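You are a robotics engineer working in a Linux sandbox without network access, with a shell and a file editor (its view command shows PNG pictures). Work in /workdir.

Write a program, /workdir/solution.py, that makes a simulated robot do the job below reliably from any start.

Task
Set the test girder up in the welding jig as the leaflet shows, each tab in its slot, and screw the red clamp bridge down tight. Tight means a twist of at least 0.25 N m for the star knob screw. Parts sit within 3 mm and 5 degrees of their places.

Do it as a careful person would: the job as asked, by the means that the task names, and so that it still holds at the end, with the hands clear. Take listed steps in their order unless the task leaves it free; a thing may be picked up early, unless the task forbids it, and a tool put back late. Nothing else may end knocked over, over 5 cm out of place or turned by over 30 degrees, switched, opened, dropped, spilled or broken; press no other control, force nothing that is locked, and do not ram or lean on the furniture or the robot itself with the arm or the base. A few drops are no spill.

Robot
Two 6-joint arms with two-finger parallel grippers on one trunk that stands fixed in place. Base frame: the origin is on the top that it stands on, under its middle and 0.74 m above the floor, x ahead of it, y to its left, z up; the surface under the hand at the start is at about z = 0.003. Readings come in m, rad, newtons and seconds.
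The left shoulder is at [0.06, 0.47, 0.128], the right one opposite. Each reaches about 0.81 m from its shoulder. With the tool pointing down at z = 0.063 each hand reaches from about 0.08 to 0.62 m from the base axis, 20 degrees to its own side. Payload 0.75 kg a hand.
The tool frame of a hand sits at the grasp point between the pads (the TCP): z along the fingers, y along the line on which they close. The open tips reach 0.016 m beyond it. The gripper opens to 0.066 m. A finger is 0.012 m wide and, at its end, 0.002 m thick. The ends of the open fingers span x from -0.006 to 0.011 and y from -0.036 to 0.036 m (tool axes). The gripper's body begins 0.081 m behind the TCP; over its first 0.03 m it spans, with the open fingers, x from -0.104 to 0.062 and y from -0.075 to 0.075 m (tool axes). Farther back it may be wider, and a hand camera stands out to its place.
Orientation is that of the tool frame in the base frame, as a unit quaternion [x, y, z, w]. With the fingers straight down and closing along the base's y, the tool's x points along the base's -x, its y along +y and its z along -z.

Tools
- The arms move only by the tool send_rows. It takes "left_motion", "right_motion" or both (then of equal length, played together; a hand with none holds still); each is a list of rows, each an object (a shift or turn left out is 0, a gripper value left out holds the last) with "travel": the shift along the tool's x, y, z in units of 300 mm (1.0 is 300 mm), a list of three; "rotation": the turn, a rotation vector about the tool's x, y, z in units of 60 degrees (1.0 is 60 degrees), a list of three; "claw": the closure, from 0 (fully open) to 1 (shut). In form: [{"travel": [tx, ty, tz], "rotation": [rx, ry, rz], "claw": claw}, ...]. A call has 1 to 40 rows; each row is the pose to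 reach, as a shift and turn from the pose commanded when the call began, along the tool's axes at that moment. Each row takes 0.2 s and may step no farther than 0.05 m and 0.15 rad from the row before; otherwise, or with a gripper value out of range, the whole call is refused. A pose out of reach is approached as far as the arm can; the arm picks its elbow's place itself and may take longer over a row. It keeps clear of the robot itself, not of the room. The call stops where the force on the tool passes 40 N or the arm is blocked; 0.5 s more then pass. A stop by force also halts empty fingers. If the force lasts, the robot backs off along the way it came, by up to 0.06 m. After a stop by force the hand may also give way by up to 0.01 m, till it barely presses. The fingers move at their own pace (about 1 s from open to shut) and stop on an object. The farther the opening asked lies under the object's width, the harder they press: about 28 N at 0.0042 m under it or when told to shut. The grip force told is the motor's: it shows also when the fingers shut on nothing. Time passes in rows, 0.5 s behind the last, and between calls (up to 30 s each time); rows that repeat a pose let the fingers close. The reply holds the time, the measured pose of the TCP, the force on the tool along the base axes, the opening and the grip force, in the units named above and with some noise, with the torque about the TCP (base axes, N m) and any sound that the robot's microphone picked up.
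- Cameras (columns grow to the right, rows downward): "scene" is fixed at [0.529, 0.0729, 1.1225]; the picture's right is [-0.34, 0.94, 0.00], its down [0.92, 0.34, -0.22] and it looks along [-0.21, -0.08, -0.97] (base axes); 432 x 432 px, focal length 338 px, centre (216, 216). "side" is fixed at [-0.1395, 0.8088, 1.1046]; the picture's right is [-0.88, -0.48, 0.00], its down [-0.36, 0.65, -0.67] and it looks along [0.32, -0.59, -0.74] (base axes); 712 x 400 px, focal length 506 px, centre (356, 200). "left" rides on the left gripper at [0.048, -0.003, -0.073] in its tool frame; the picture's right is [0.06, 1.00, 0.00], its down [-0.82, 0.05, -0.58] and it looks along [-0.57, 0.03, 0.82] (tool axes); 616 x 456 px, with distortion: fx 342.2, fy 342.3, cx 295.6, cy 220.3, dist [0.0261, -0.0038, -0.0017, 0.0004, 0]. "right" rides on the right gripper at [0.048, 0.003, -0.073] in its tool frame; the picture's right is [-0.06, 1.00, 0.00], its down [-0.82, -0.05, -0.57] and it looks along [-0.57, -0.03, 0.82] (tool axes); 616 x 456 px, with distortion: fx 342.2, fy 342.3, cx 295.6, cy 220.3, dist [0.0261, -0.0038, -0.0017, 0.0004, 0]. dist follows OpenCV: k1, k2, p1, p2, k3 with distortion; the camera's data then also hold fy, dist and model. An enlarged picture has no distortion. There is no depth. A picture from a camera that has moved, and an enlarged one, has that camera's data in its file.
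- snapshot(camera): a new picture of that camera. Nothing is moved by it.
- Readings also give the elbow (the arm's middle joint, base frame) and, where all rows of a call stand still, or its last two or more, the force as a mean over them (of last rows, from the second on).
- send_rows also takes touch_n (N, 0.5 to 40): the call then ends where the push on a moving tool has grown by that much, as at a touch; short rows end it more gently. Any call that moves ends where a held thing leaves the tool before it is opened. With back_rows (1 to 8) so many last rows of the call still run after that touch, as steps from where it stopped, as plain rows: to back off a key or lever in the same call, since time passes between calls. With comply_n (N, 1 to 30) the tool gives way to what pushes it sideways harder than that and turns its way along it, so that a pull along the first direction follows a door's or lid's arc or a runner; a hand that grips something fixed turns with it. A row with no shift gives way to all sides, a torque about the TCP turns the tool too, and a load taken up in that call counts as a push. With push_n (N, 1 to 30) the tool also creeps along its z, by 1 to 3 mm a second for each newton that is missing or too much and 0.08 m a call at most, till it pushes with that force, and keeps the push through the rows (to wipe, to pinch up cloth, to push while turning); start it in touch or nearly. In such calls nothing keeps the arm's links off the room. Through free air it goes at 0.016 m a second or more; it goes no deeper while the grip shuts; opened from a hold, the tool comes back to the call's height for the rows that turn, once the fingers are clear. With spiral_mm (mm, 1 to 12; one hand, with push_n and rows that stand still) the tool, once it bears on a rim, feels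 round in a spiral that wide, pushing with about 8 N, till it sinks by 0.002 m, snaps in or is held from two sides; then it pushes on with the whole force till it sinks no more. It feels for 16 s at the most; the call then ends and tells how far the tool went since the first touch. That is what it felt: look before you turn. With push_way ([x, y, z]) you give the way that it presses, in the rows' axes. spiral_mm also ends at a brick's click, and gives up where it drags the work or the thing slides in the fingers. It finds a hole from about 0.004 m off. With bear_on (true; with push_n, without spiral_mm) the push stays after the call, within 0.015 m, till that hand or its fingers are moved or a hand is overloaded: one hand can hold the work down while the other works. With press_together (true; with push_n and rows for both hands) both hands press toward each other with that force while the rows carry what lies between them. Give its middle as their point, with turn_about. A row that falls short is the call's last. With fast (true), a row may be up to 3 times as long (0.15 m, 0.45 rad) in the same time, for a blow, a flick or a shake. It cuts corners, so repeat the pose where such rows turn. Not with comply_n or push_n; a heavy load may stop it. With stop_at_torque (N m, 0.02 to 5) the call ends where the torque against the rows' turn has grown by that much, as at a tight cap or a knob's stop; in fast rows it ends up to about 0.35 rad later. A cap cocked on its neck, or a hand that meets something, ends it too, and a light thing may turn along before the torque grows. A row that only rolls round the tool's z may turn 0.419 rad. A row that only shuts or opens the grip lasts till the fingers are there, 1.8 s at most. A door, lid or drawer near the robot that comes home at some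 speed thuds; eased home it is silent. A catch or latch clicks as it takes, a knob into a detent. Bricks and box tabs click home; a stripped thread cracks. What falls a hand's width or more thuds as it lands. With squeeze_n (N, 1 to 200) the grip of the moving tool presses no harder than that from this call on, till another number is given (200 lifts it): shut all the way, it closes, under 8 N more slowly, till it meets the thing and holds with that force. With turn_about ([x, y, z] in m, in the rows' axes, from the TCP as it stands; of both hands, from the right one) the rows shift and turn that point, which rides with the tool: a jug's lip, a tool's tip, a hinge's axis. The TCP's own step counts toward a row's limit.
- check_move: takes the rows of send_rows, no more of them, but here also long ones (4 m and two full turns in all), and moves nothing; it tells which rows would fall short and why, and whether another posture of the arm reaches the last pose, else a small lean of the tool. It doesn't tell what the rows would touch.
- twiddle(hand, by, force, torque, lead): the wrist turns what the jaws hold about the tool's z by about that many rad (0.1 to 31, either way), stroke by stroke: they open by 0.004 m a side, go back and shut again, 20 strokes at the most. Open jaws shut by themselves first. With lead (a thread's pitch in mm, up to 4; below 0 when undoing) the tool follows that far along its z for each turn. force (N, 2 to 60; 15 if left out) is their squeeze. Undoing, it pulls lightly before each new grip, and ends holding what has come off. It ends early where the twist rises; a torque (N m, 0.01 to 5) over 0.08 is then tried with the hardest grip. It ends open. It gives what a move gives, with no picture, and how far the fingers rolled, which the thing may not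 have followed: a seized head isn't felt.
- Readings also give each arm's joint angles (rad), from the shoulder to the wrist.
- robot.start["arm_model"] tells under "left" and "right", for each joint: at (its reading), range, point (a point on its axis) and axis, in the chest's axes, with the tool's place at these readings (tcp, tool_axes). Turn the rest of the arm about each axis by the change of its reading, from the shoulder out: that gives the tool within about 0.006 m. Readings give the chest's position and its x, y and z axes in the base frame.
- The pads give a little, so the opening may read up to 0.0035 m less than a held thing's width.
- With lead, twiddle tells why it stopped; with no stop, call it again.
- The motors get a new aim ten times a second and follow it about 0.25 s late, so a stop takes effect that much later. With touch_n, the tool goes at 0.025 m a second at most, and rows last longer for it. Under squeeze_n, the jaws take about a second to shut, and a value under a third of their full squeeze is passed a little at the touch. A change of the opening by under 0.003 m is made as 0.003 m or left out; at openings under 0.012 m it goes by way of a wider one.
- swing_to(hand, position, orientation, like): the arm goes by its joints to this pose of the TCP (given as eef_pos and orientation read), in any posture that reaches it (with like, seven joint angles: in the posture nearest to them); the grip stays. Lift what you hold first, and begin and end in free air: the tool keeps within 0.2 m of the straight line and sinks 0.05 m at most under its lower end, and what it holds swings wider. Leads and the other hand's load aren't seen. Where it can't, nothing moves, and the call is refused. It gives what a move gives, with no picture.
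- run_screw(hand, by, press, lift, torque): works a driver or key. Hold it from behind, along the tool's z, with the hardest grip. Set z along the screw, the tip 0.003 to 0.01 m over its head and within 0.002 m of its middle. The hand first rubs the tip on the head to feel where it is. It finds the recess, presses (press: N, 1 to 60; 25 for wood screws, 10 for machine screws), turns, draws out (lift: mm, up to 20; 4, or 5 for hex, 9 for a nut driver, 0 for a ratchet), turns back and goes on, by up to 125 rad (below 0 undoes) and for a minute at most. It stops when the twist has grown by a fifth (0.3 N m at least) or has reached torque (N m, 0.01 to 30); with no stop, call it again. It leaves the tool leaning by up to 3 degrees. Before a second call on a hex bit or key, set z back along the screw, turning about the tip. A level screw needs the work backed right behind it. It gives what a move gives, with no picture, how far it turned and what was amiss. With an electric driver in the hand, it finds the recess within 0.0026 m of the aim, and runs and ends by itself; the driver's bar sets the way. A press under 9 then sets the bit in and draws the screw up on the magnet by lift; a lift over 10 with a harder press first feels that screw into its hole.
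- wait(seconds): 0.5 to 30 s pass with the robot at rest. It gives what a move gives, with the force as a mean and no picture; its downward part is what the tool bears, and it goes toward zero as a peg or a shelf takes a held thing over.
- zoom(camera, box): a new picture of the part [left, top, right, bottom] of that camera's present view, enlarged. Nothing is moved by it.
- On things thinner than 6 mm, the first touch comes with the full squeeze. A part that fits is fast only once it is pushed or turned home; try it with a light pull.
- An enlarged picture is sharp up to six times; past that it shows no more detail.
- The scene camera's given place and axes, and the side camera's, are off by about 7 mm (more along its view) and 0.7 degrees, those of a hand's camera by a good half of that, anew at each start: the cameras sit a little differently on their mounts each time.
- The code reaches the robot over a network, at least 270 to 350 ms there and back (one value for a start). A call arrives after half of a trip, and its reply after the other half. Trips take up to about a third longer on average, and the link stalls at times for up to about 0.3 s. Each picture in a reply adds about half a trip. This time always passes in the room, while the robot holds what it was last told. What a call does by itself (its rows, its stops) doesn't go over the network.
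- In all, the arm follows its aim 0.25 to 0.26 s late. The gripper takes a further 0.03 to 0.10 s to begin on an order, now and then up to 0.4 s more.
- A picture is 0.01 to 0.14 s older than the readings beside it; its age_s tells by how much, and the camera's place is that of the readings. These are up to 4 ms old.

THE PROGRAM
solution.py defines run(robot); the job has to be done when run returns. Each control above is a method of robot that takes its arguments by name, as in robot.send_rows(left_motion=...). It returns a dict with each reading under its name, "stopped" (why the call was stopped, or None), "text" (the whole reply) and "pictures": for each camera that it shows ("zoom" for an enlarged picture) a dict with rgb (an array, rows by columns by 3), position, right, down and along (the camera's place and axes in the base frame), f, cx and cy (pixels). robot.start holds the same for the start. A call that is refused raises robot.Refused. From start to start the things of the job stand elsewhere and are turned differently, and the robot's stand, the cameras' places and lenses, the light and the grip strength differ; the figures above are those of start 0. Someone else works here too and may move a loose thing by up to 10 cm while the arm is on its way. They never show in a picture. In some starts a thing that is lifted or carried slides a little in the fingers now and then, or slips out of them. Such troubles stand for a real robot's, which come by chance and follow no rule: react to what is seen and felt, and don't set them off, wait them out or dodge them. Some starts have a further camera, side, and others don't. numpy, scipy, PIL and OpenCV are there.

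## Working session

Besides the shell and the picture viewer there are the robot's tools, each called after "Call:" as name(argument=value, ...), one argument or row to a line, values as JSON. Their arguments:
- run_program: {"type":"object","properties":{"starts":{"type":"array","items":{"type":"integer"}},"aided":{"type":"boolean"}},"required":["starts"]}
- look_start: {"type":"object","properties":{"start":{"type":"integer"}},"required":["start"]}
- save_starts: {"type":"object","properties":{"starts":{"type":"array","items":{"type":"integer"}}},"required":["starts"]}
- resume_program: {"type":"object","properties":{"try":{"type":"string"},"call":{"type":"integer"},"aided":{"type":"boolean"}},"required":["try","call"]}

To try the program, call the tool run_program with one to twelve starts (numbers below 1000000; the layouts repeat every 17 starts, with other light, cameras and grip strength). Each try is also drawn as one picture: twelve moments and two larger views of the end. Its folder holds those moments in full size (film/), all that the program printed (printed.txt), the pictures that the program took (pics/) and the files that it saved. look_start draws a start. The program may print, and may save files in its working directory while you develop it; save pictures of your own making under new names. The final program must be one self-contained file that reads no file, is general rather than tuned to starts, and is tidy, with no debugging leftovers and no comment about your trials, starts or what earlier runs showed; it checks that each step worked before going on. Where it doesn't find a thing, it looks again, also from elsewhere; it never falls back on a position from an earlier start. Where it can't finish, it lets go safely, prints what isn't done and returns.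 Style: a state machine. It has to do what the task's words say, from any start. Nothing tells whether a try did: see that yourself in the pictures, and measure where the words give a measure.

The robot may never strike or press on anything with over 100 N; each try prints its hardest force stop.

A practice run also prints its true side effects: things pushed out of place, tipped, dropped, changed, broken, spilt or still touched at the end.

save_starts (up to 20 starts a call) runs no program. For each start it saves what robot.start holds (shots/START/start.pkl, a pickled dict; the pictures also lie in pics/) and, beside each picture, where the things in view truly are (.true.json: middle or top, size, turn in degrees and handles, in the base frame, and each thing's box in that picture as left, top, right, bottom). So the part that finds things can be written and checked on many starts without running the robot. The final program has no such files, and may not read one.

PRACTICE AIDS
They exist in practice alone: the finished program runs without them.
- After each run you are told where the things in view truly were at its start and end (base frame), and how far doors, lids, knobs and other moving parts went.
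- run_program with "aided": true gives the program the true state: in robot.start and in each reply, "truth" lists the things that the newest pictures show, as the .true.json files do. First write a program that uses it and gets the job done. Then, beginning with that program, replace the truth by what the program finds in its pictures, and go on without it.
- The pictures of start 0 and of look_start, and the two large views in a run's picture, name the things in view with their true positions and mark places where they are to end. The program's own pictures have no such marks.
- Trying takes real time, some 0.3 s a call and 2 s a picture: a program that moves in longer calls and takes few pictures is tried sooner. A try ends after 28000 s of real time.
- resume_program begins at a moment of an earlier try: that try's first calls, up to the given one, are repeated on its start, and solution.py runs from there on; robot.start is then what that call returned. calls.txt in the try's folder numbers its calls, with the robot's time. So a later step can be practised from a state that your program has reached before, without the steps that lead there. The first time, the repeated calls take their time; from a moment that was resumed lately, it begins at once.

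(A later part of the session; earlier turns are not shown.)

```bash
cd /workdir; cat src/i_job.py
```

```text
from h_crew import *  # dev

# ---------------------------------------------------------------- the job

PATIENCE = 18
STROKE = 6 * 2 * math.pi / 7
# The wrist's own friction counts in its reading, so both lie above the 0.25 N m that the screws need.
TWIST_NEEDED, TWIST_AIMED = 0.42, 0.58


class Job(Crew):
    """The state machine: each state is a method that returns the next one."""

    def __init__(self, robot):
        super().__init__(robot)
        self.planner = Planner(self.world, self.arms)
        self.move = self.lost_at = None
        self.gates, self.tight = [], []
        self.tries = self.progress = self.setbacks = 0
        self.ready = False

    def run(self, state):
        while state:
            try:
                state = state()
            except (Trouble, self.robot.Refused) as trouble:
                print(f"Trouble: {trouble}")
                state = self.recover if self.patient() else self.give_up

    def patient(self):
        """Count one more attempt; returns whether the job has moved on lately."""
        done = sum(bool(part.seat) for part in self.world.parts) + len(self.tight)
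        self.setbacks = 0 if done > self.progress else self.setbacks + 1
        self.progress = max(self.progress, done)
        return self.setbacks < PATIENCE

    # -- getting to know the place

    def wake(self):
        for arm in self.arms:
            arm.sync()
        return self.survey

    def survey(self):
        world = self.world
        for view in self.overviews():
            if not world.jig:
                world.find_jig(view)
            if world.jig and world.anchor(view, world.jig):
                world.find_fixtures(view)
                world.find_missing(view)
                if world.rack and world.block and world.leaflet:
                    break
        if not world.jig or not world.rack:
            raise Trouble("the jig or the rack is not to be seen")
        return self.learn_arms

    def learn_arms(self):
        world, views = self.world, []
        for arm in self.arms:
            views += self.calibrate(arm)
            self.travel(arm, arm.rest)
        for fixture in world.fixtures[1:]:
            fit = align(views, [fixture], world.bodies(fixture), fixture.middle, spread((2, 2, 0.05), (0, 0, 0.5)))
            if fit.support > 0.2:
                for body in [fixture] + [p for p in world.parts if p.distance(fixture, 3 * MM) < 3 * MM]:
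                    body.pose = fit.moved(body.pose)
        self.ready = True
        for view in views[::3]:
            world.find_missing(view, world.jig.place, 0.22)
        self.sweep(NEEDED, None)
        return self.choose

    def search(self):
        """Look again for the parts that the next step needs."""
        world, kind = self.world, self.world.open_seats()[0].kind
        for part in [part for part in world.parts if part.kind is kind and not part.seat]:
            self.examine(part)
        if world.missing(kind) and self.lost_at is None:
            view = self.scene_view()
            world.anchor(view, world.jig)
            world.find_missing(view)
        self.sweep([kind], self.lost_at)
        self.lost_at = None
        return self.choose

    # -- one part

    def choose(self):
        seats = self.world.open_seats()
        if not self.patient():
            return self.give_up
        for part in self.world.parts:
            self.move = part.leans and self.planner.again(part, part.seat)
            if self.move:
                return self.grasp
        if not seats:
            return self.tighten
        known = any(part.kind is seats[0].kind and not part.seat for part in self.world.parts)
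        self.move = self.planner.next_move(seats) if known and self.lost_at is None else None
        return self.inspect if self.move else self.search

    def inspect(self):
        """Look at the part and its neighbours from near by, and plan the move again."""
        part, seat = self.move.part, self.move.seat
        self.make_way(self.move.pick.arm, [self.move.pick.q])
        was_seated, part.seat = part.seat, None
        if not self.examine(part, self.move.pick) or (not was_seated and self.world.claim(part)):
            return self.choose
        self.move = self.planner.again(part, seat)
        return self.grasp if self.move else self.choose

    def hover(self):
        """Bring the open hand before the part, and look at it from there."""
        part, pick = self.move.part, self.move.pick
        arm = pick.arm
        self.make_way(arm, [pick.q])
        self.travel(arm, arm.joints_for(pick.tool @ pose(-Z * pick.back)))
        arm.spread_fingers(pick.opening)
        return self.sight(arm, part.spot)

    def straddle(self):
        """Bring the open fingers to both sides of the part; returns the tool's pose that was aimed at."""
        part, pick = self.move.part, self.move.pick
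        arm, tool = pick.arm, part.twin_near(pick.at) @ pick.local
        way, play = tool[:3, 2], (pick.opening - pick.grip.width) / 2
        arm.poise(shifted(tool, -way * 20 * MM), way, [PINCH], play / 4)
        short = arm.advance(tool, way, 0)
        if short > 1.5 * MM and arm.advance(tool, way, min(short, 5 * MM), 1.5) > 4 * MM:
            raise Trouble(f"the fingers do not get down to the {part.name}")
        return tool

    def grasp(self):
        part, pick = self.move.part, self.move.pick
        arm, view = pick.arm, self.hover()
        if part.seat:
            self.world.check_seated([view], part.kind)
            if not part.leans:
                return self.choose
        elif self.world.follow(view, part, part.near(part.cov + part.loose(1.2, 1.5)), part.near(part.loose(5, 6), 5)) is False:
            raise Trouble(f"the {part.name} is no longer where it was")
        tool = self.straddle()
        arm.spread_fingers(0)
        if not self.holds(arm):
            raise Trouble(f"the fingers did not close on the {part.name}")
        off = apply(inv(arm.tool()), apply(tool, PINCH)) - PINCH
        if part.seat:
            arm.take(part, inv(arm.tool()) @ part.pose)
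            return self.straighten
        arm.take(part, part.kind.twin_near(pose(off * (1, 0, 1)) @ inv(pick.grip.tool), inv(tool) @ part.pose))
        arm.reach(shifted(arm.tool(), Z * pick.rise), 5 * MM)
        return self.carry

    def straighten(self):
        """Stand a plate up that has tipped in its slot."""
        part, arm = self.move.part, self.move.pick.arm
        arm.reach(slid_to(part.seat.pose, part.pose) @ inv(arm.hold), 1.2 * MM, 2 * MM)
        part.seat = None
        return self.release

    def holds(self, arm):
        width = self.move.pick.grip.width
        return 0.7 * width - 1.5 * MM < arm.width < width + 6 * MM

    def gauge(self, arm, gate=None):
        """Measure how a part lies in the fingers, and its guide in the jig; at a gate the other hand looks too."""
        part, world = arm.load, self.world
        if not self.holds(arm):
            raise Trouble(f"the {part.name} has left the fingers")
        views = self.views(arm, bool(gate))
        adrift = views[0].doubt_at(part.spot)
        if gate and np.trace(adrift[:3, :3]) > (1.2 * MM) ** 2:
            # The hand's own camera has no fixture in sight: it tells the hold, and the other one where the hand is.
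            world.check_seated(views[1:], gate.guide)
            world.track(views[:1], part, *arm.slides())
            held = part.pose
            seen = world.track(views[1:], part, part.near(part.cov + adrift), part.near(4 * (part.cov + adrift), 5))
            arm.base = part.pose @ inv(held) @ arm.base
        else:
            world.check_seated(views, gate and gate.guide)
            seen = world.track(views, part, *arm.slides())
        if gate and seen is False:
            raise Trouble(f"the {part.name} is not where it should be in the fingers")
        arm.hold = inv(arm.tool()) @ part.pose

    def views(self, arm, watched):
        """The hand's own view of the moving part and, if it is watched, the other's view of it and of its seat."""
        part = self.move.part
        views = [self.sight(arm, part.spot)]
        if watched:
            corners = np.vstack([apply(at, part.shape.hull) for at in (part.pose, self.move.seat.pose)])
            size = max(0.17, 0.04 + norm(np.ptp(corners, axis=0)))
            views.append(self.sight(self.other(arm), (corners.min(0) + corners.max(0)) / 2, size))
        return views

    def goal(self, gate=None, height=None):
        """The pose of the moving part in its seat, or at a gate, or at a height in line with a gate."""
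        seat, place = self.move.seat, self.move.place
        at = seat.kind.twin_near(self.world.guided(seat, gate and gate.guide), place.tool @ place.arm.hold)
        if gate:
            at = shifted(at, seat.pose[:3, :3] @ np.r_[gate.shift[:2], gate.shift[2] if height is None else height])
        return at

    def carry(self):
        """See how the part lies in the fingers, and bring it over its seat with the other hand looking on."""
        move = self.move
        arm = move.pick.arm
        self.gauge(arm)
        found = self.planner.held(arm, move.pick.grip, [move.seat])
        if not found:
            raise Trouble(f"the {move.part.name} can't be set as it is held")
        return self.bring(*found)

    def bring(self, place, seat):
        move, arm = self.move, place.arm
        move.place, move.seat = place, seat
        self.gates, self.tries = list(seat.gates), 0
        aside = seat.pose[:3, :3] @ (seat.gates[0].shift * (1, 1, 0)) if seat.gates else np.zeros(3)
        postures = [place.q, arm.joints_for(place.tool @ pose(-Z * place.back)),
                    arm.joints_for(shifted(place.tool, aside + Z * (place.rise + 5 * MM)))]
        self.make_way(arm, postures)
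        self.travel(arm, postures[-1])
        if not seat.gates:
            return self.set_down
        self.watch(arm, Body(arm.load.shape, self.goal(seat.gates[-1])), postures)
        self.gauge(arm, seat.gates[0])
        return self.line_up

    def line_up(self):
        """Bring the part to its next gate, as the cameras measure it."""
        arm, gate = self.move.pick.arm, self.gates[0]
        toes = Body(arm.load.shape, self.goal(gate)).toes
        for _ in range(3):
            arm.poise(self.goal(gate) @ inv(arm.hold), -Z, apply(arm.hold, toes), gate.play)
            self.gauge(arm, gate)
            across, along = arm.miss(self.goal(gate) @ inv(arm.hold), -Z, apply(arm.hold, toes))
            if across < 1.4 * gate.play and abs(along) < 3.5 * MM:
                break
        if norm(gate.shift[:2]) > 2 * MM:
            self.gates.pop(0)
            return self.line_up
        return self.insert

    def insert(self):
        """Lower the part from its gate to the next one or into its seat, and feel for the way in if it stays up."""
        part, arm, gate = self.move.part, self.move.pick.arm, self.gates[0]
        last = len(self.gates) == 1
        goal = self.goal(gate, 0 if last else self.gates[1].shift[2] + 12 * MM)
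        if arm.advance(goal @ inv(arm.hold), -Z, 3 * MM) > 2.5 * MM and self.tries:
            arm.press(7, spiral_mm=2.5)
        self.gauge(arm, gate)
        toes = Body(part.shape, goal).toes
        heights = (apply(part.pose, toes) - apply(goal, toes))[:, 2]
        if (heights.mean() < 2.3 * MM and heights.max() < 4.5 * MM) or (not last and heights.max() < 50 * MM):
            self.gates.pop(0)
            return self.release if last else self.line_up
        self.tries += 1
        arm.reach(shifted(arm.tool(), Z * max(gate.shift[2] - heights.min(), 4 * MM)), 4 * MM, 0.004)
        self.gauge(arm, gate)
        if self.tries == 4 or not self.planner.held(arm, self.move.pick.grip, [self.move.seat]):
            raise Trouble(f"the {part.name} does not go into its seat")
        return self.line_up

    def set_down(self):
        """Stand the part on a level top."""
        arm = self.move.pick.arm
        arm.poise(shifted(self.goal(), Z * 12 * MM) @ inv(arm.hold), -Z, [PINCH], 4 * MM)
        arm.advance(self.goal() @ inv(arm.hold), -Z, 5 * MM)
        return self.release

    def release(self):
        place = self.move.place
        arm = place.arm
        arm.relax()
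        arm.take(None, None)
        arm.spread_fingers(max(place.opening, 14 * MM))
        arm.reach(arm.tool() @ pose(-Z * place.back), 10 * MM)
        return self.verify

    def verify(self):
        """See whether the part has stayed where it was put."""
        move, world = self.move, self.world
        part, arm = move.part, move.pick.arm
        views = self.views(arm, bool(move.seat.gates))
        world.check_seated(views, *UPRIGHT_PLATES * (part.kind in UPRIGHT_PLATES))
        guesses = [part.near(part.loose(2, 3), 3)]
        if move.seat in world.open_seats():
            guesses += part.stands(slid_to(move.seat.pose, part.twin_near(move.seat.pose)))
        seen = world.track(views, part, *guesses)
        if not seen and not self.examine(part):
            self.lost_at = part.spot
        elif move.seat in world.open_seats() and not world.claim(part):
            part.failures.append((arm, move.pick.grip))
        self.move = None
        return self.choose

    # -- the screws

    def tighten(self):
        """Bring a hand straight over a screw that is not tight yet."""
        slack = [part for part in self.world.seated(SCREW) if part not in self.tight]
        if not slack:
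            return self.finish
        part = slack[0]
        site = self.planner.site(part, holds=[(arm, KNOB) for arm in self.arms])
        self.move, self.tries = cheapest_move(part, site, site), 0
        if not self.move:
            raise Trouble(f"no hand gets over the {part.name}")
        other = self.other(self.move.pick.arm)
        self.travel(other, other.rest)
        self.hover()
        self.thread_left()
        self.straddle()
        return self.turn

    def thread_left(self):
        """Measure how far the screw under the hand still has to go down."""
        part, arm = self.move.part, self.move.pick.arm
        guesses = [part.near(part.loose((0.4, 0.4, 2), 0.4)), part.near(part.loose((1, 1, 6), 1.5), 5)]
        if not self.world.track([self.sight(arm, part.spot)], part, *guesses):
            part.seat = None
            raise Trouble(f"the {part.name} is not in its hole")
        return part.place[2] - JIG_TOP - BRIDGE_TOP

    def turn(self):
        """One stroke of the wrist: back with the fingers open, and on with the knob between them."""
        part, arm = self.move.part, self.move.pick.arm
        arm.spread_fingers(58 * MM)
        arm.roll(-STROKE / 2)
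        before, left = part.place[2], self.thread_left()
        self.tries = 0 if part.place[2] < before - 0.6 * MM else self.tries + 1
        if self.tries > 4:
            part.seat = None if left > 7 * MM else part.seat
            raise Trouble(f"the {part.name} does not go down")
        arm.reach(part.twin_near(arm.tool() @ inv(KNOB.tool)) @ KNOB.tool, 2.5 * MM)
        arm.spread_fingers(0)
        if not self.holds(arm):
            raise Trouble(f"the fingers did not close on the {part.name}")
        resisted = arm.roll(STROKE / 2, 0.4 if left > 2.5 * MM else 0.12, stop_at_torque=0.15)
        return self.pull_tight if resisted or arm.twist > 0.2 else self.turn

    def pull_tight(self):
        """Turn on by small steps until the twist is well past what is asked, or the fingers slip."""
        part, pick = self.move.part, self.move.pick
        arm, most = pick.arm, 0.0
        for _ in range(20):
            if most > TWIST_AIMED or arm.twist < most - 0.15 or arm.command[5] > arm.limits[5, 1] - 0.1:
                break
            arm.roll(arm.command[5] + 0.04)
            most = max(most, arm.twist)
        arm.relax()
        arm.spread_fingers(58 * MM)
        if most < TWIST_NEEDED:
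            return self.turn
        if self.thread_left() > 1.5 * MM:
            raise Trouble(f"the {part.name} jams above the bridge")
        self.tight.append(part)
        arm.reach(arm.tool() @ pose(-Z * pick.back), 10 * MM)
        self.move = None
        return self.choose

    # -- endings and mishaps

    def recover(self):
        """Get the hand clear after a trouble, and set down what it still holds."""
        if not self.ready:
            return self.survey
        if not self.move:
            return self.choose
        part, pick = self.move.part, self.move.pick
        arm = pick.arm
        part.failures.append((arm, pick.grip))
        arm.read(self.robot.wait(seconds=1))
        if arm.load and self.holds(arm):
            return self.put_back
        if arm.load:
            self.world.parts.remove(part)
            self.lost_at = part.spot
            arm.take(None, None)
        self.move = None
        if clearance(arm, arm.q, self.obstacles(arm), 15 * MM) < 15 * MM:
            arm.spread_fingers(max(arm.width, pick.opening))
            arm.reach(arm.tool() @ pose(-Z * pick.back), 10 * MM)
        return self.choose

    def put_back(self):
        """Lift the held part clear and take it to a berth, from where it can be picked up anew."""
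        part, pick = self.move.part, self.move.pick
        arm = pick.arm
        for _ in range(6):
            if clearance(arm, arm.q, self.obstacles(arm), 10 * MM) < 10 * MM:
                arm.reach(shifted(arm.tool(), Z * 20 * MM), 8 * MM)
        berths = [berth for berth in self.world.berths(part, part.place, 0) if berth.on is not self.world.jig]
        found = self.planner.held(arm, pick.grip, berths)
        return self.bring(*found) if found else self.give_up

    def give_up(self):
        """Lower and let go of anything that is held."""
        for arm in self.arms:
            with contextlib.suppress(Trouble, self.robot.Refused):
                if arm.load:
                    arm.press(3)
                    arm.take(None, None)
                    arm.spread_fingers(arm.width + 12 * MM)
                    arm.reach(arm.tool() @ pose(-Z * 50 * MM), 10 * MM)
        return self.finish

    def finish(self):
        for arm in self.arms:
            with contextlib.suppress(Trouble, self.robot.Refused):
                self.travel(arm, arm.rest)
        undone = [f"{count - len(self.world.seated(kind))} x {kind.name} not set" for kind, count in NEEDED.items()
                  if len(self.world.seated(kind)) < count]
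        undone += [f"{2 - len(self.tight)} x {SCREW.name} not tight"] * (len(self.tight) < 2)
        print("Not done: " + "; ".join(undone) if undone else "The girder is set up and clamped.")


def run(robot):
    job = Job(robot)
    job.run(job.wake)
```

```bash
cd /workdir; cat src/h_crew.py; cat src/c_models.py
```

```text
from g_plan import *  # dev

# ---------------------------------------------------------------- both arms in the room

CEILING = Body(boxes(((-300, 900), (-900, 900), (0, 130)), grain=400), np.eye(4))


class Crew:
    """Gets the arms about and looks at things."""

    def __init__(self, robot):
        self.robot = robot
        self.arms = [Arm(robot, hand) for hand in HANDS]
        self.world = World([arm.foot for arm in self.arms])
        self.scene = None

    def other(self, arm):
        return self.arms[arm is self.arms[0]]

    def obstacles(self, arm):
        return self.world.bodies(arm.load) + self.other(arm).bodies()

    def travel(self, arm, q):
        """Bring an arm to joint readings; the other one goes to rest if it is in the way."""
        if np.abs(arm.q - q).max() < 0.02:
            return
        other = self.other(arm)
        keep = (25 if min(len(a.sightings) for a in self.arms) > 3 else 55) * MM
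        path = route(arm, q, self.obstacles(arm), keep)
        if not path and not other.load and q is not arm.rest:
            self.travel(other, other.rest)
        path = path or route(arm, q, self.obstacles(arm), keep) or route(arm, q, self.obstacles(arm), keep / 2)
        if not path:
            raise Trouble(f"there is no free way for the {arm.hand} arm")
        arm.untrim()
        arm.follow(path, 0.03 if arm.load else 0.04)

    def make_way(self, arm, joints):
        """Send the other arm to rest if it is near any of these postures."""
        other = self.other(arm)
        if clearance(other, other.q, [body for q in joints for body in arm.bodies(q)], 45 * MM) < 45 * MM:
            self.travel(other, other.rest)

    def scene_view(self):
        """A sharp view of the whole table from the fixed camera, with the arms out of the way."""
        for arm in self.arms:
            self.travel(arm, arm.rest)
        whole = self.robot.snapshot(camera="scene")["pictures"]["scene"]
        view, tiles = View(whole), []
        half = min(view.width, view.height) // 6
        for x, y in itertools.product((0.1, 0.45), (-0.55, -0.2, 0.15, 0.5)):
            centre = np.clip(view.project(np.array([x, y, 0.0])), half, (view.width - half, view.height - half))
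            box = [int(v) for v in np.r_[centre - half, centre + half]]
            tiles.append(self.robot.zoom(camera="scene", box=box)["pictures"]["zoom"])
        self.scene = self.from_afar(mosaic(whole, tiles, 3))
        return self.scene

    def from_afar(self, view):
        view.cov = spread((7, 7, 12), 0.7, view.pose[:3, :3])
        view.blind = [body for arm in self.arms for body in arm.bodies()]
        return view

    def overviews(self):
        """Views of the whole table, from one camera after another."""
        yield self.scene_view()
        yield self.scene_view()
        if "side" in self.robot.start["pictures"]:
            yield self.from_afar(View(self.robot.snapshot(camera="side")["pictures"]["side"]))
        for arm in self.arms:
            q = arm.solve(pose((0.3, arm.side * 0.2, 0.38), rot(Y * 150 * DEG)))
            if q is not None:
                self.travel(arm, q)
                yield arm.look()

    def sight(self, arm, target, size=None):
        """A hand's view, with its pose and the arm's model corrected by the fixture nearest to the target."""
        view = arm.look(target if size else None, size)
        view.blind += self.other(arm).bodies()
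        world, below = self.world, [np.r_[target[:2], 5 * MM]]
        fixtures = sorted(world.fixtures, key=lambda body: body.shape.distance(apply(inv(body.pose), below), 1))
        if np.trace(view.cov[:3, :3]) > (8 * MM) ** 2:
            fixtures = fixtures[:1]
            self.place_by_rings(view)
        for fixture in fixtures:
            if world.anchor(view, fixture):
                if not arm.load:
                    arm.learn(view, view.cov + spread(0.8, 0.2) * (fixture is not world.jig))
                arm.trim(view)
                break
        if arm.load:
            arm.load.pose = view.pose @ inv(arm.eye) @ arm.hold
        return view

    def place_by_rings(self, view):
        jig = self.world.jig
        pairs = ring_pairs(view, jig.pose)
        if pairs:
            fit = fit_points(view, apply(jig.pose, pairs[0]), pairs[1], view.eye, view.cov)
            view.pose, view.cov = fit.unmoved(view.pose), 4 * fit.cov + spread(1, 0.3)

    def look_at(self, arm, subject, merit, distances, elevations, obstacles=(), stay=True):
        """Bring a hand's camera to the best place from which it sees the subject; returns whether there is one."""
        options = outlooks(arm, subject.middle, distances, elevations) + [arm.q] * stay
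        q = vantage(arm, options, merit, subject, self.obstacles(arm) + list(obstacles), 35 * MM)
        if q is not None:
            self.travel(arm, q)
            if arm.width < OPEN - 4 * MM:
                arm.spread_fingers(OPEN)
        return q is not None

    def nearest_arms(self, point):
        return sorted(self.arms, key=lambda arm: norm(point - arm.chain.shoulder))

    def examine(self, part, pick=None):
        """Find a part again from near by, if possible near the stance that picks it; returns whether it is there."""
        arms = [pick.arm, self.other(pick.arm)] if pick else self.nearest_arms(part.spot)
        faces, eyes = unit(1 / part.shape.half), []

        def merit(q):
            eye = arm.camera(q)[:3, 3]
            broadside = min(1.0, np.abs(unit(eye - part.spot) @ part.pose[:3, :3]) @ faces / 0.5)
            effort = 0.7 * norm((q - near) * LEVERS) + 0.3 * abs(q[5] - near[5]) + 0.5 * abs(q[3])
            return broadside ** 2 * math.exp(-effort) * all(norm(eye - other) > 0.12 for other in eyes)

        for arm in np.repeat(arms, 2):
            near = pick.q if pick and arm is pick.arm else arm.q
            if len(eyes) < 2 and self.look_at(arm, part, merit, (0.24, 0.3), (40, 55, 70)):
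                view = self.sight(arm, part.spot)
                if self.world.review(view, part):
                    return True
                eyes.append(view.eye)
        self.world.parts.remove(part)
        return False

    def watch(self, arm, subject, postures):
        """Bring the other hand's camera to where it sees the subject from the side on which the fingers close."""
        observer, closing = self.other(arm), arm.tool(postures[0])[:3, 1]
        own = unit(subject.middle - arm.camera(postures[0])[:3, 3])

        def merit(q):
            ray = subject.middle - observer.camera(q)[:3, 3]
            aspect = 0.3 * norm(np.cross(own, unit(ray))) ** 2 + (closing @ unit(ray)) ** 2
            effort = 0.25 * norm((q - observer.q) * LEVERS) + 0.1 * abs(q[3]) + 0.15 * (q is not observer.q)
            return aspect / max(norm(ray), 0.26) * math.exp(-effort)

        self.look_at(observer, subject, merit, (0.26, 0.33, 0.42), (25, 38, 52),
                     [body for q in postures for body in arm.bodies(q)])

    def sweep(self, kinds, hint):
        """Search the table with the hands' cameras until no part of these kinds is missing, the likely places first."""
        world = self.world
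        cells = np.array(list(itertools.product(np.arange(0, 0.66, 0.05), np.arange(-0.7, 0.71, 0.05), [35 * MM])))
        weight = 1.0 + 4 * ~self.scene.sees(cells, world.bodies())
        for fixture in world.fixtures:
            weight += 3 * fixture.hides(self.scene.eye, cells * (1, 1, 0))
        for body in world.stand + [world.leaflet] * bool(world.leaflet):
            weight *= ~body.hides(body.middle + Z, cells * (1, 1, 0.3))
        if hint is not None:
            weight *= 1 + 50 * np.exp(-np.linalg.norm((cells - hint)[:, :2], axis=1) / 0.08)
        apart = np.linalg.norm(cells[:, None] - cells, axis=2)
        while weight.any() and any(map(world.missing, kinds)):
            cell = (np.exp(-(apart / 0.09) ** 2) @ weight * (weight > 0)).argmax()
            for arm in self.nearest_arms(cells[cell]):
                if self.look_at(arm, Body(DISC.shape, pose(cells[cell])),
                                lambda q: math.exp(-0.5 * norm((q - arm.q) * LEVERS) - 0.5 * abs(q[3])),
                                (0.3, 0.36), (50, 70), stay=False):
                    view = self.sight(arm, cells[cell])
                    world.find_missing(view, cells[cell], 0.22)
                    weight[view.sees(cells, world.bodies()) & (apart[cell] < 0.17)] = 0
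                    break
            weight[apart[cell] < 0.06] = 0

    def calibrate(self, arm):
        """Learn an arm's faults from views of the jig, each taken where its camera's pose is least known."""
        for width in (12 * MM, 36 * MM, OPEN):
            arm.spread_fingers(width)
            arm.learn_fingers(arm.look())
        jig, views = self.world.jig, []
        options = outlooks(arm, jig.place, (0.27, 0.36), (45, 65, 85), (0, 60, 120, 180, 240, 300))
        options = [q for q in options if room(arm.bodies(q)[:3], [CEILING], 30 * MM) >= 30 * MM]
        noise = np.linalg.inv(spread(1, 0.3))

        def merit(q):
            if not arm.sightings:
                return math.exp(-abs(q[3]) - 0.2 * abs(q[5])) * arm.camera(q)[2, 3]
            return np.linalg.slogdet(np.eye(6) + arm.doubt(q) @ noise)[1] * math.exp(-0.1 * norm((q - arm.q) * LEVERS))

        for _ in range(12):
            q = vantage(arm, options, merit, jig, self.obstacles(arm), 60 * MM)
            if q is None or len(arm.sightings) >= 6:
                break
            options = [option for option in options if np.abs(option - q).max() > 0.25]
            self.travel(arm, q)
            known = len(arm.sightings)
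            view = self.sight(arm, jig.place)
            views += [view] * (len(arm.sightings) > known)
        if len(views) < 4:
            raise Trouble(f"the {arm.hand} camera does not make out the jig")
        return views
from b_shape import *  # dev

# ---------------------------------------------------------------- the fixtures and the robot

JIG_TOP, BRIDGE_TOP = 30 * MM, 85 * MM
DISC_HOLES = [(0, 125), (50, 75), (-50, 75), (50, -75), (-50, -75), (0, -125)]
STUD_HOLE = (50, -125)
INSERTS = [(50, 0), (-50, 0)]
JIG_HOLES = [(x, y) for x in (-50, 0, 50) for y in range(-125, 126, 50)]
BLOCK_HOLES = [(x, y, 26) for x in (-152, -77) for y in (-0.5, -75.5, -150.5)] + [(0, 0, 46)]
SCREW_HOLES = [(0, -76, 46), (0, -151, 46)]
RACK_ROW = np.arange(-112.5, 113, 45)


def at(x=0, y=0, z=0, turn=None):
    """A pose from a place in millimetres."""
    return pose(np.array([x, y, z], float) * MM, turn)


def jig_shape():
    s = Shape()
    s.box((-85, 85), (-160, 160), (-30, 0), weight=0)
    s.box((-30, 30), (-178, 178), (-30, -20), weight=0)
    s.slot(0, 0, 0, 170, 320)
    for hole in JIG_HOLES:
        paint = YELLOW if hole in DISC_HOLES else GREEN if hole == STUD_HOLE else PLAIN
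        if paint:
            s.mark((*hole, 0.2), 13.05, paint)
            s.mark((*hole, 0.2), 8.1, paint, False)
        else:
            s.mark((*hole, 0), 7.85, weight=0.5)
    for hole in INSERTS:
        s.mark((*hole, 0.2), 9.05, YELLOW)
        s.mark((*hole, 0.2), 5, YELLOW, False)
    return s.done(8)


def rack_shape():
    s = Shape(PLAIN, 4)
    s.box((-36.1, 263.7), (-135.1, 135.1), (0, 10), WOOD, 1.5)
    for side in (-1, 1):
        s.box((-32, 121.5), sorted((side * 64.3, side * 75.9)), (10, 20))
        s.box(sorted((159 + side * 3.5, 159 + side * 10.8)), (-90, 90), (10, 22))
        for y in RACK_ROW:
            wider = 0.5 * (y < -50)
            s.box((212, 239.7), sorted((y + side * (3.25 + wider), y + side * (9 + wider))), (10, 22))
        for x in (-24.1, 133.6):
            s.mark((x, side * 123.15, 11), 6, WOOD, False, weight=2)
    return s.done(8)


def block_shape():
    s = Shape(WOOD, 4)
    s.box((-186, -38), (-187.2, 36.1), (0, 26))
    s.box((-38, 32), (-187.2, 36.1), (0, 46))
    for hole in BLOCK_HOLES[:-1]:
        s.mark(hole, 8, weight=2)
    for hole in SCREW_HOLES:
        s.mark(hole, 4.8, weight=2)
    for y in (24.2, -174.8):
        s.mark((-114, y, 26.5), 6.5, WOOD, False)
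    return s.done(8)


def leaflet_shape():
    """The tent card with its darkest pictures; the origin is the middle of its front foot."""
    s = Shape(PLAIN, 6)
    up = unit((150, 0, 261))
    face = np.cross(up, Y)
    s.solid([up * h + Y * y for h in (0, 301) for y in (-210, 210)] + [(205, y, 0) for y in (-210, 210)])
    for corners, paint, weight in ((((-210, 0), (-210, 301), (210, 301), (210, 0)), PLAIN, 0.7),
                                   (((-188, 12), (-188, 78), (-65, 78), (-65, 12)), BLACK, 3),
                                   (((124, 202), (108, 227), (176, 249), (196, 224)), BLACK, 2),
                                   (((-12, 12), (-32, 38), (62, 66), (85, 39)), BLACK, 1)):
        ring = [Y * y + up * h for y, h in corners]
        for a, b in zip(ring, ring[1:] + ring[:1]):
            s.edge(a, b, face, face, unit(np.cross(face, b - a)), paint, weight)
    return s.done(25)


def boxes(*spans, grain=15):
    s = Shape()
    for span in spans:
        s.box(*span, weight=0)
    return s.done(grain)


def columns(*profiles):
    s = Shape()
    for profile in profiles:
        s.lathe(profile, weight=0)
    return s.done(20)


def finger_shape(side):
    """One finger, with the origin on its pad."""
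    s = Shape(BLACK, 1.5)
    flip, face = np.array([1, side, 1]), unit((1, 0, -1))
    for a, b, inward in (((-0.96, -0.09, 15.82), (7, -0.05, 15.82), (0, 0, -1)),
                         ((-0.96, -0.09, 15.82), (-17.89, 4.68, -30), (1, 1, 0)),
                         ((8.92, 1.64, 15.82), (15.09, 15.04, -15), (-1, -1, 0))):
        s.edge(a * flip, b * flip, face, face, inward * flip)
    cuts = [((-1, 8.9), (0, 1.7), 15.8), ((-12.4, 15.1), (3.1, 15), -15), ((-24, 22), (5, 36), -81)]
    for pair in zip(cuts, cuts[1:]):
        s.solid([(x, side * y, z) for xs, ys, z in pair for x in xs for y in ys])
    return s.done(4)


JIG, RACK, BLOCK, LEAFLET = jig_shape(), rack_shape(), block_shape(), leaflet_shape()
FINGERS = {side: finger_shape(side) for side in (-1, 1)}
PALM = boxes(((-30, 62), (-75, 75), (-111, -81)), ((-104, -30), (-35, 35), (-140, -81)),
             ((34, 66), (-22, 22), (-100, -74)), ((-45, 45), (-42, 42), (-225, -111)), grain=12)
FOREARM = boxes(((-30, 30), (-35, 35), (100, 300)), ((-42, 42), (-52, 52), (-40, 100)))
UPPER_ARM = boxes(((-65, 35), (-55, 55), (0, 330)))
ARM_BASE = columns([(108, 0), (108, 22)], [(72, 22), (72, 150)])
POLE = columns([(58, 0), (58, 60)], [(36, 60), (36, 650)])


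# ---------------------------------------------------------------- the parts

class Grip:
    """A way to hold a part: the tool's pose in the part's frame, the width between the pads and a cost."""

    def __init__(self, tool, width, cost):
        self.tool, self.width, self.cost = tool, width, cost


class Kind:
    """A sort of part.

    `twins` map it onto itself, `rests` are the ways it can lie on a level top (a tilt, and the turn after which
    it looks the same) and `spot` is a point in its main colour. A round part with lobes is handled as if it had
    none, but it is looked for at `spins` that lie `spin` apart.
    """

    def __init__(self, name, shape, spot, twins, rests, lobes=0):
        self.name, self.shape, self.spot = name, shape, np.array(spot) * MM
        self.twins, self.round, self.grips = twins, len(twins) > 8, []
        self.spin = 2 * math.pi / lobes / 3 if lobes else 0
        self.spins = [yawed((0, 0, 0), spin) for spin in sorted({0, -self.spin, self.spin}, key=abs)]
        self.rests = []
        for tilt, period in rests:
            place = -tilt @ self.spot
            place[2] = -(shape.hull @ tilt[2]).min()
            self.rests.append((pose(place, tilt), period * DEG))

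    def twin_near(self, own, other):
        """Of the poses in which the part is as it is in its own, the nearest to the other one."""
        if self.round:
            return pose(own[:3, 3], turn_between(other[:3, 2], own[:3, 2]) @ other[:3, :3])
        return max((own @ twin for twin in self.twins), key=lambda t: np.vdot(t[:3, :3], other[:3, :3]))

    def hold(self, tips, closing, reaching, width, leans=(0,), cost=0.0, sunk=0.0):
        """Add grips with the fingertips down to the point `tips`, or `sunk` past it, leaning by so many degrees."""
        for sign in (1,) if self.round else (1, -1):
            for lean in sorted({side * lean for lean in leans for side in (1, -1)}):
                turn = axes_from(np.multiply(closing, sign), reaching) @ rot(Y * lean * DEG)
                place = np.array(tips, float) - turn @ (4, 0, 15.8 - sunk)
                if not sunk:
                    place -= unit(reaching) * 5 * abs(math.sin(lean * DEG))
                self.grips.append(Grip(at(*place, turn), width * MM, cost + (lean / 50) ** 2))
        return self


ROUND = [yawed((0, 0, 0), k * 15 * DEG) for k in range(24)]
TWOFOLD = [np.eye(4), yawed((0, 0, 0), math.pi)]
UPRIGHT = np.eye(3)
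LEANS = (0, 10, 20, 30, 40, 50, 60)


def reversible(height):
    """The twins of a plate that is the same upside down."""
    return TWOFOLD + [twin @ at(z=height, turn=rot(Y * math.pi)) for twin in TWOFOLD]


def tipped(axis, degrees):
    return rot(axis * degrees * DEG)


def disc_kind():
    s = Shape(YELLOW, 2)
    s.lathe([(20.6, 0), (21.4, 0.8), (21.4, 10.7), (18.4, 14)])
    s.lathe([(6, -20), (7.5, -18.5), (7.5, 0)], paint=PLAIN)
    s.mark((0, 0, 14), 5.85, YELLOW, False)
    rests = [(UPRIGHT, 0), (tipped(Y, 54), 360), (tipped(Y, 90), 360), (tipped(Y, 180), 0)]
    kind = Kind("stop disc", s.done(), (0, 0, 7), ROUND, rests)
    kind.hold((0, 0, 2.2), Y, -Z, 42.8, LEANS)
    return kind.hold((0, 0, 6), Y, -Z, 42.8, (75, 90, 110, 130, 150, 180), 1, sunk=4)


def stud_kind():
    s = Shape(YELLOW, 2)
    s.lathe([(6, -20), (7.5, -18.5), (7.5, 0)])
    s.lathe([(13, 0), (13, 6)])
    s.lathe([(7.9, 6), (7.9, 26)])
    s.lathe([(11.9, 26), (11.9, 42), (9.9, 44)])
    s.mark((0, 0, 44), 7.85, GREEN)
    rests = [(UPRIGHT, 0), (tipped(Y, 92), 360), (tipped(Y, 180), 0)]
    kind = Kind("brass stud", s.done(), (0, 0, 34), ROUND, rests)
    return kind.hold((0, 0, 34), Y, -Z, 23.8, LEANS + (75, 90, 110, 130, 150, 180), sunk=5)


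def flange_kind(name, slots):
    s = Shape()
    s.box((-28, 28), (-103, 103), (0, 6))
    for x, y, width, length in slots:
        s.slot(x, y, 6, width, length)
        s.slot(x, y, 0, width, length, -Z)
    kind = Kind(name, s.done(), (0, 0, 3), reversible(6), [(UPRIGHT, 180)])
    return kind.hold((0, 0, 0.7), X, -Z, 56, (0,)).hold((0, 0, 0.2), X, -Z, 56, LEANS[1:5])


def plate_shape(width, height, thick, tabs, tab, both_ends=False):
    """An upright plate across y, with the origin in the middle of the edge that it stands on."""
    s = Shape(PLAIN, 2)
    s.box((-width / 2, width / 2), (-thick / 2, thick / 2), (0, height))
    for x, (root, way) in itertools.product(tabs, [(0, -1)] + [(height, 1)] * both_ends):
        s.block([(x + i * (tab / 2 - chamfer), j * (thick / 2 - chamfer), root + way * out)
                 for out, chamfer in ((0, 0), (4.2, 0), (5.5, 1.3)) for i in (-1, 1) for j in (-1, 1)], weight=0.8)
    return s.fuse().done()


def web_kind():
    shape = plate_shape(185, 60, 5, (-45, 45), 20, True)
    kind = Kind("web", shape, (0, 0, 30), reversible(60), [(UPRIGHT, 180), (tipped(X, 90), 180)])
    kind.hold((0, 0, 42), Y, -Z, 5, LEANS[:5])
    return kind.hold((0, -2, 30), Z, Y, 60, (0,), 2)


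def small_plate_kind(name, width, height, thick, tab):
    shape = plate_shape(width, height, thick, (0,), tab)
    kind = Kind(name, shape, (0, 0, height / 2), TWOFOLD, [(UPRIGHT, 180), (tipped(X, 90), 360)])
    for x in (0, -4, 4) if width < 40 else (0,):
        kind.hold((x, 0, height - 16), Y, -Z, thick, LEANS[:5], 0.3 * (width > 40) + 0.1 * bool(x))
    kind.hold((0, 0, height - 16), X, -Z, width, LEANS[:6], 0.5 * (width < 40))
    return kind.hold((0, thick / 2 - 0.5, height - 22), X, Y, width, (0, 30, 45), 2)


def bridge_kind():
    s = Shape(RED)
    s.box((-74, 74), (-12, 12), (72, 85))
    for side in (-1, 1):
        s.box(sorted((side * 64, side * 74)), (-12, 12), (0, 72))
        s.box(sorted((side * 28.7, side * 41)), (-12, 12), (67, 72), weight=0.5)
        s.mark((side * 50, 0, 85), 5.5, RED, False)
        s.mark((side * 50, 0, 72), 5.5, RED, False, -Z)
    rests = [(UPRIGHT, 180), (tipped(X, 90), 360), (tipped(X, 180), 180)]
    kind = Kind("clamp bridge", s.fuse().done(), (0, 0, 78.5), TWOFOLD, rests)
    kind.hold((0, 0, 74.5), Y, -Z, 24, LEANS)
    kind.hold((0, 0, 78.5), Y, -Z, 24, (75, 180), 2, sunk=4)
    kind.hold((0, 0, 78.5), Z, Y, 13, (0, 20, 40), 2, sunk=8)
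    kind.hold((20, 0, 74.5), Y, -Z, 24, LEANS, 2)
    return kind.hold((69, 0, 50), X, -Z, 10, (50, 60, 75, 90, 110, 135), 8, sunk=8)


def screw_kind():
    s = Shape(BLACK, 2)
    s.lathe([(3.95, -95.5), (4.85, -94.6), (4.85, 0)], paint=PLAIN, weight=0.8)
    s.lathe([(10, 0), (10, 11.3)])
    rim = ((17.2, -math.pi / 7), (19.6, -0.117), (20.05, 0), (19.6, 0.117), (17.2, math.pi / 7))
    levels = ((0.87, 11.3), (1, 13.3), (1, 24), (0.89, 26.7))
    for lobe in np.arange(7) * 2 * math.pi / 7:
        s.block([(0, 0, 11.3), (0, 0, 26.7)] + [rot(Z * (lobe + aside)) @ (-radius * scale, 0, z)
                                                for radius, aside in rim for scale, z in levels])
    rests = [(tipped(Y, 82.8), 360), (tipped(Y, 180), 360 / 7)]
    kind = Kind("star knob screw", s.fuse().done(), (0, 0, 19), ROUND, rests, 7)
    kind.hold((0, 0, 20), Y, -Z, 38, (0, 20, 30, 40, 50, 60, 70, 82), sunk=7)
    return kind.hold((0, 0, -20), Y, -Z, 9.5, (70, 82, 95, 110, 130), 2, sunk=4)


WEB_SLOTS = [(0, side * 45, 5.5, 20.7) for side in (-1, 1)]
END_SLOTS = [(0, side * 96, 30.8, 6.6) for side in (-1, 1)]
STIFFENER_SLOTS = [(x, y, 12.6, 5.5) for x in (15.5, -15.5) for y in (-28, 28)]

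DISC, STUD, WEB, BRIDGE, SCREW = disc_kind(), stud_kind(), web_kind(), bridge_kind(), screw_kind()
BOTTOM_FLANGE = flange_kind("bottom flange", WEB_SLOTS + END_SLOTS + STIFFENER_SLOTS)
TOP_FLANGE = flange_kind("top flange", WEB_SLOTS)
STIFFENER = small_plate_kind("stiffener", 24, 59, 5, 12)
END_PLATE = small_plate_kind("end plate", 56, 60, 6, 30)

KNOB = Grip(at(z=28, turn=axes_from(Y, -Z)), 38 * MM, 0)
ALONG = tipped(Z, 90)
RACK_PLACES = ([(BOTTOM_FLANGE, at(0, 0, 20)), (TOP_FLANGE, at(89.5, 0, 20)), (WEB, at(159, 0, 10, ALONG))]
               + [(END_PLATE if y < -50 else STIFFENER, at(226, y, 10)) for y in RACK_ROW])
```

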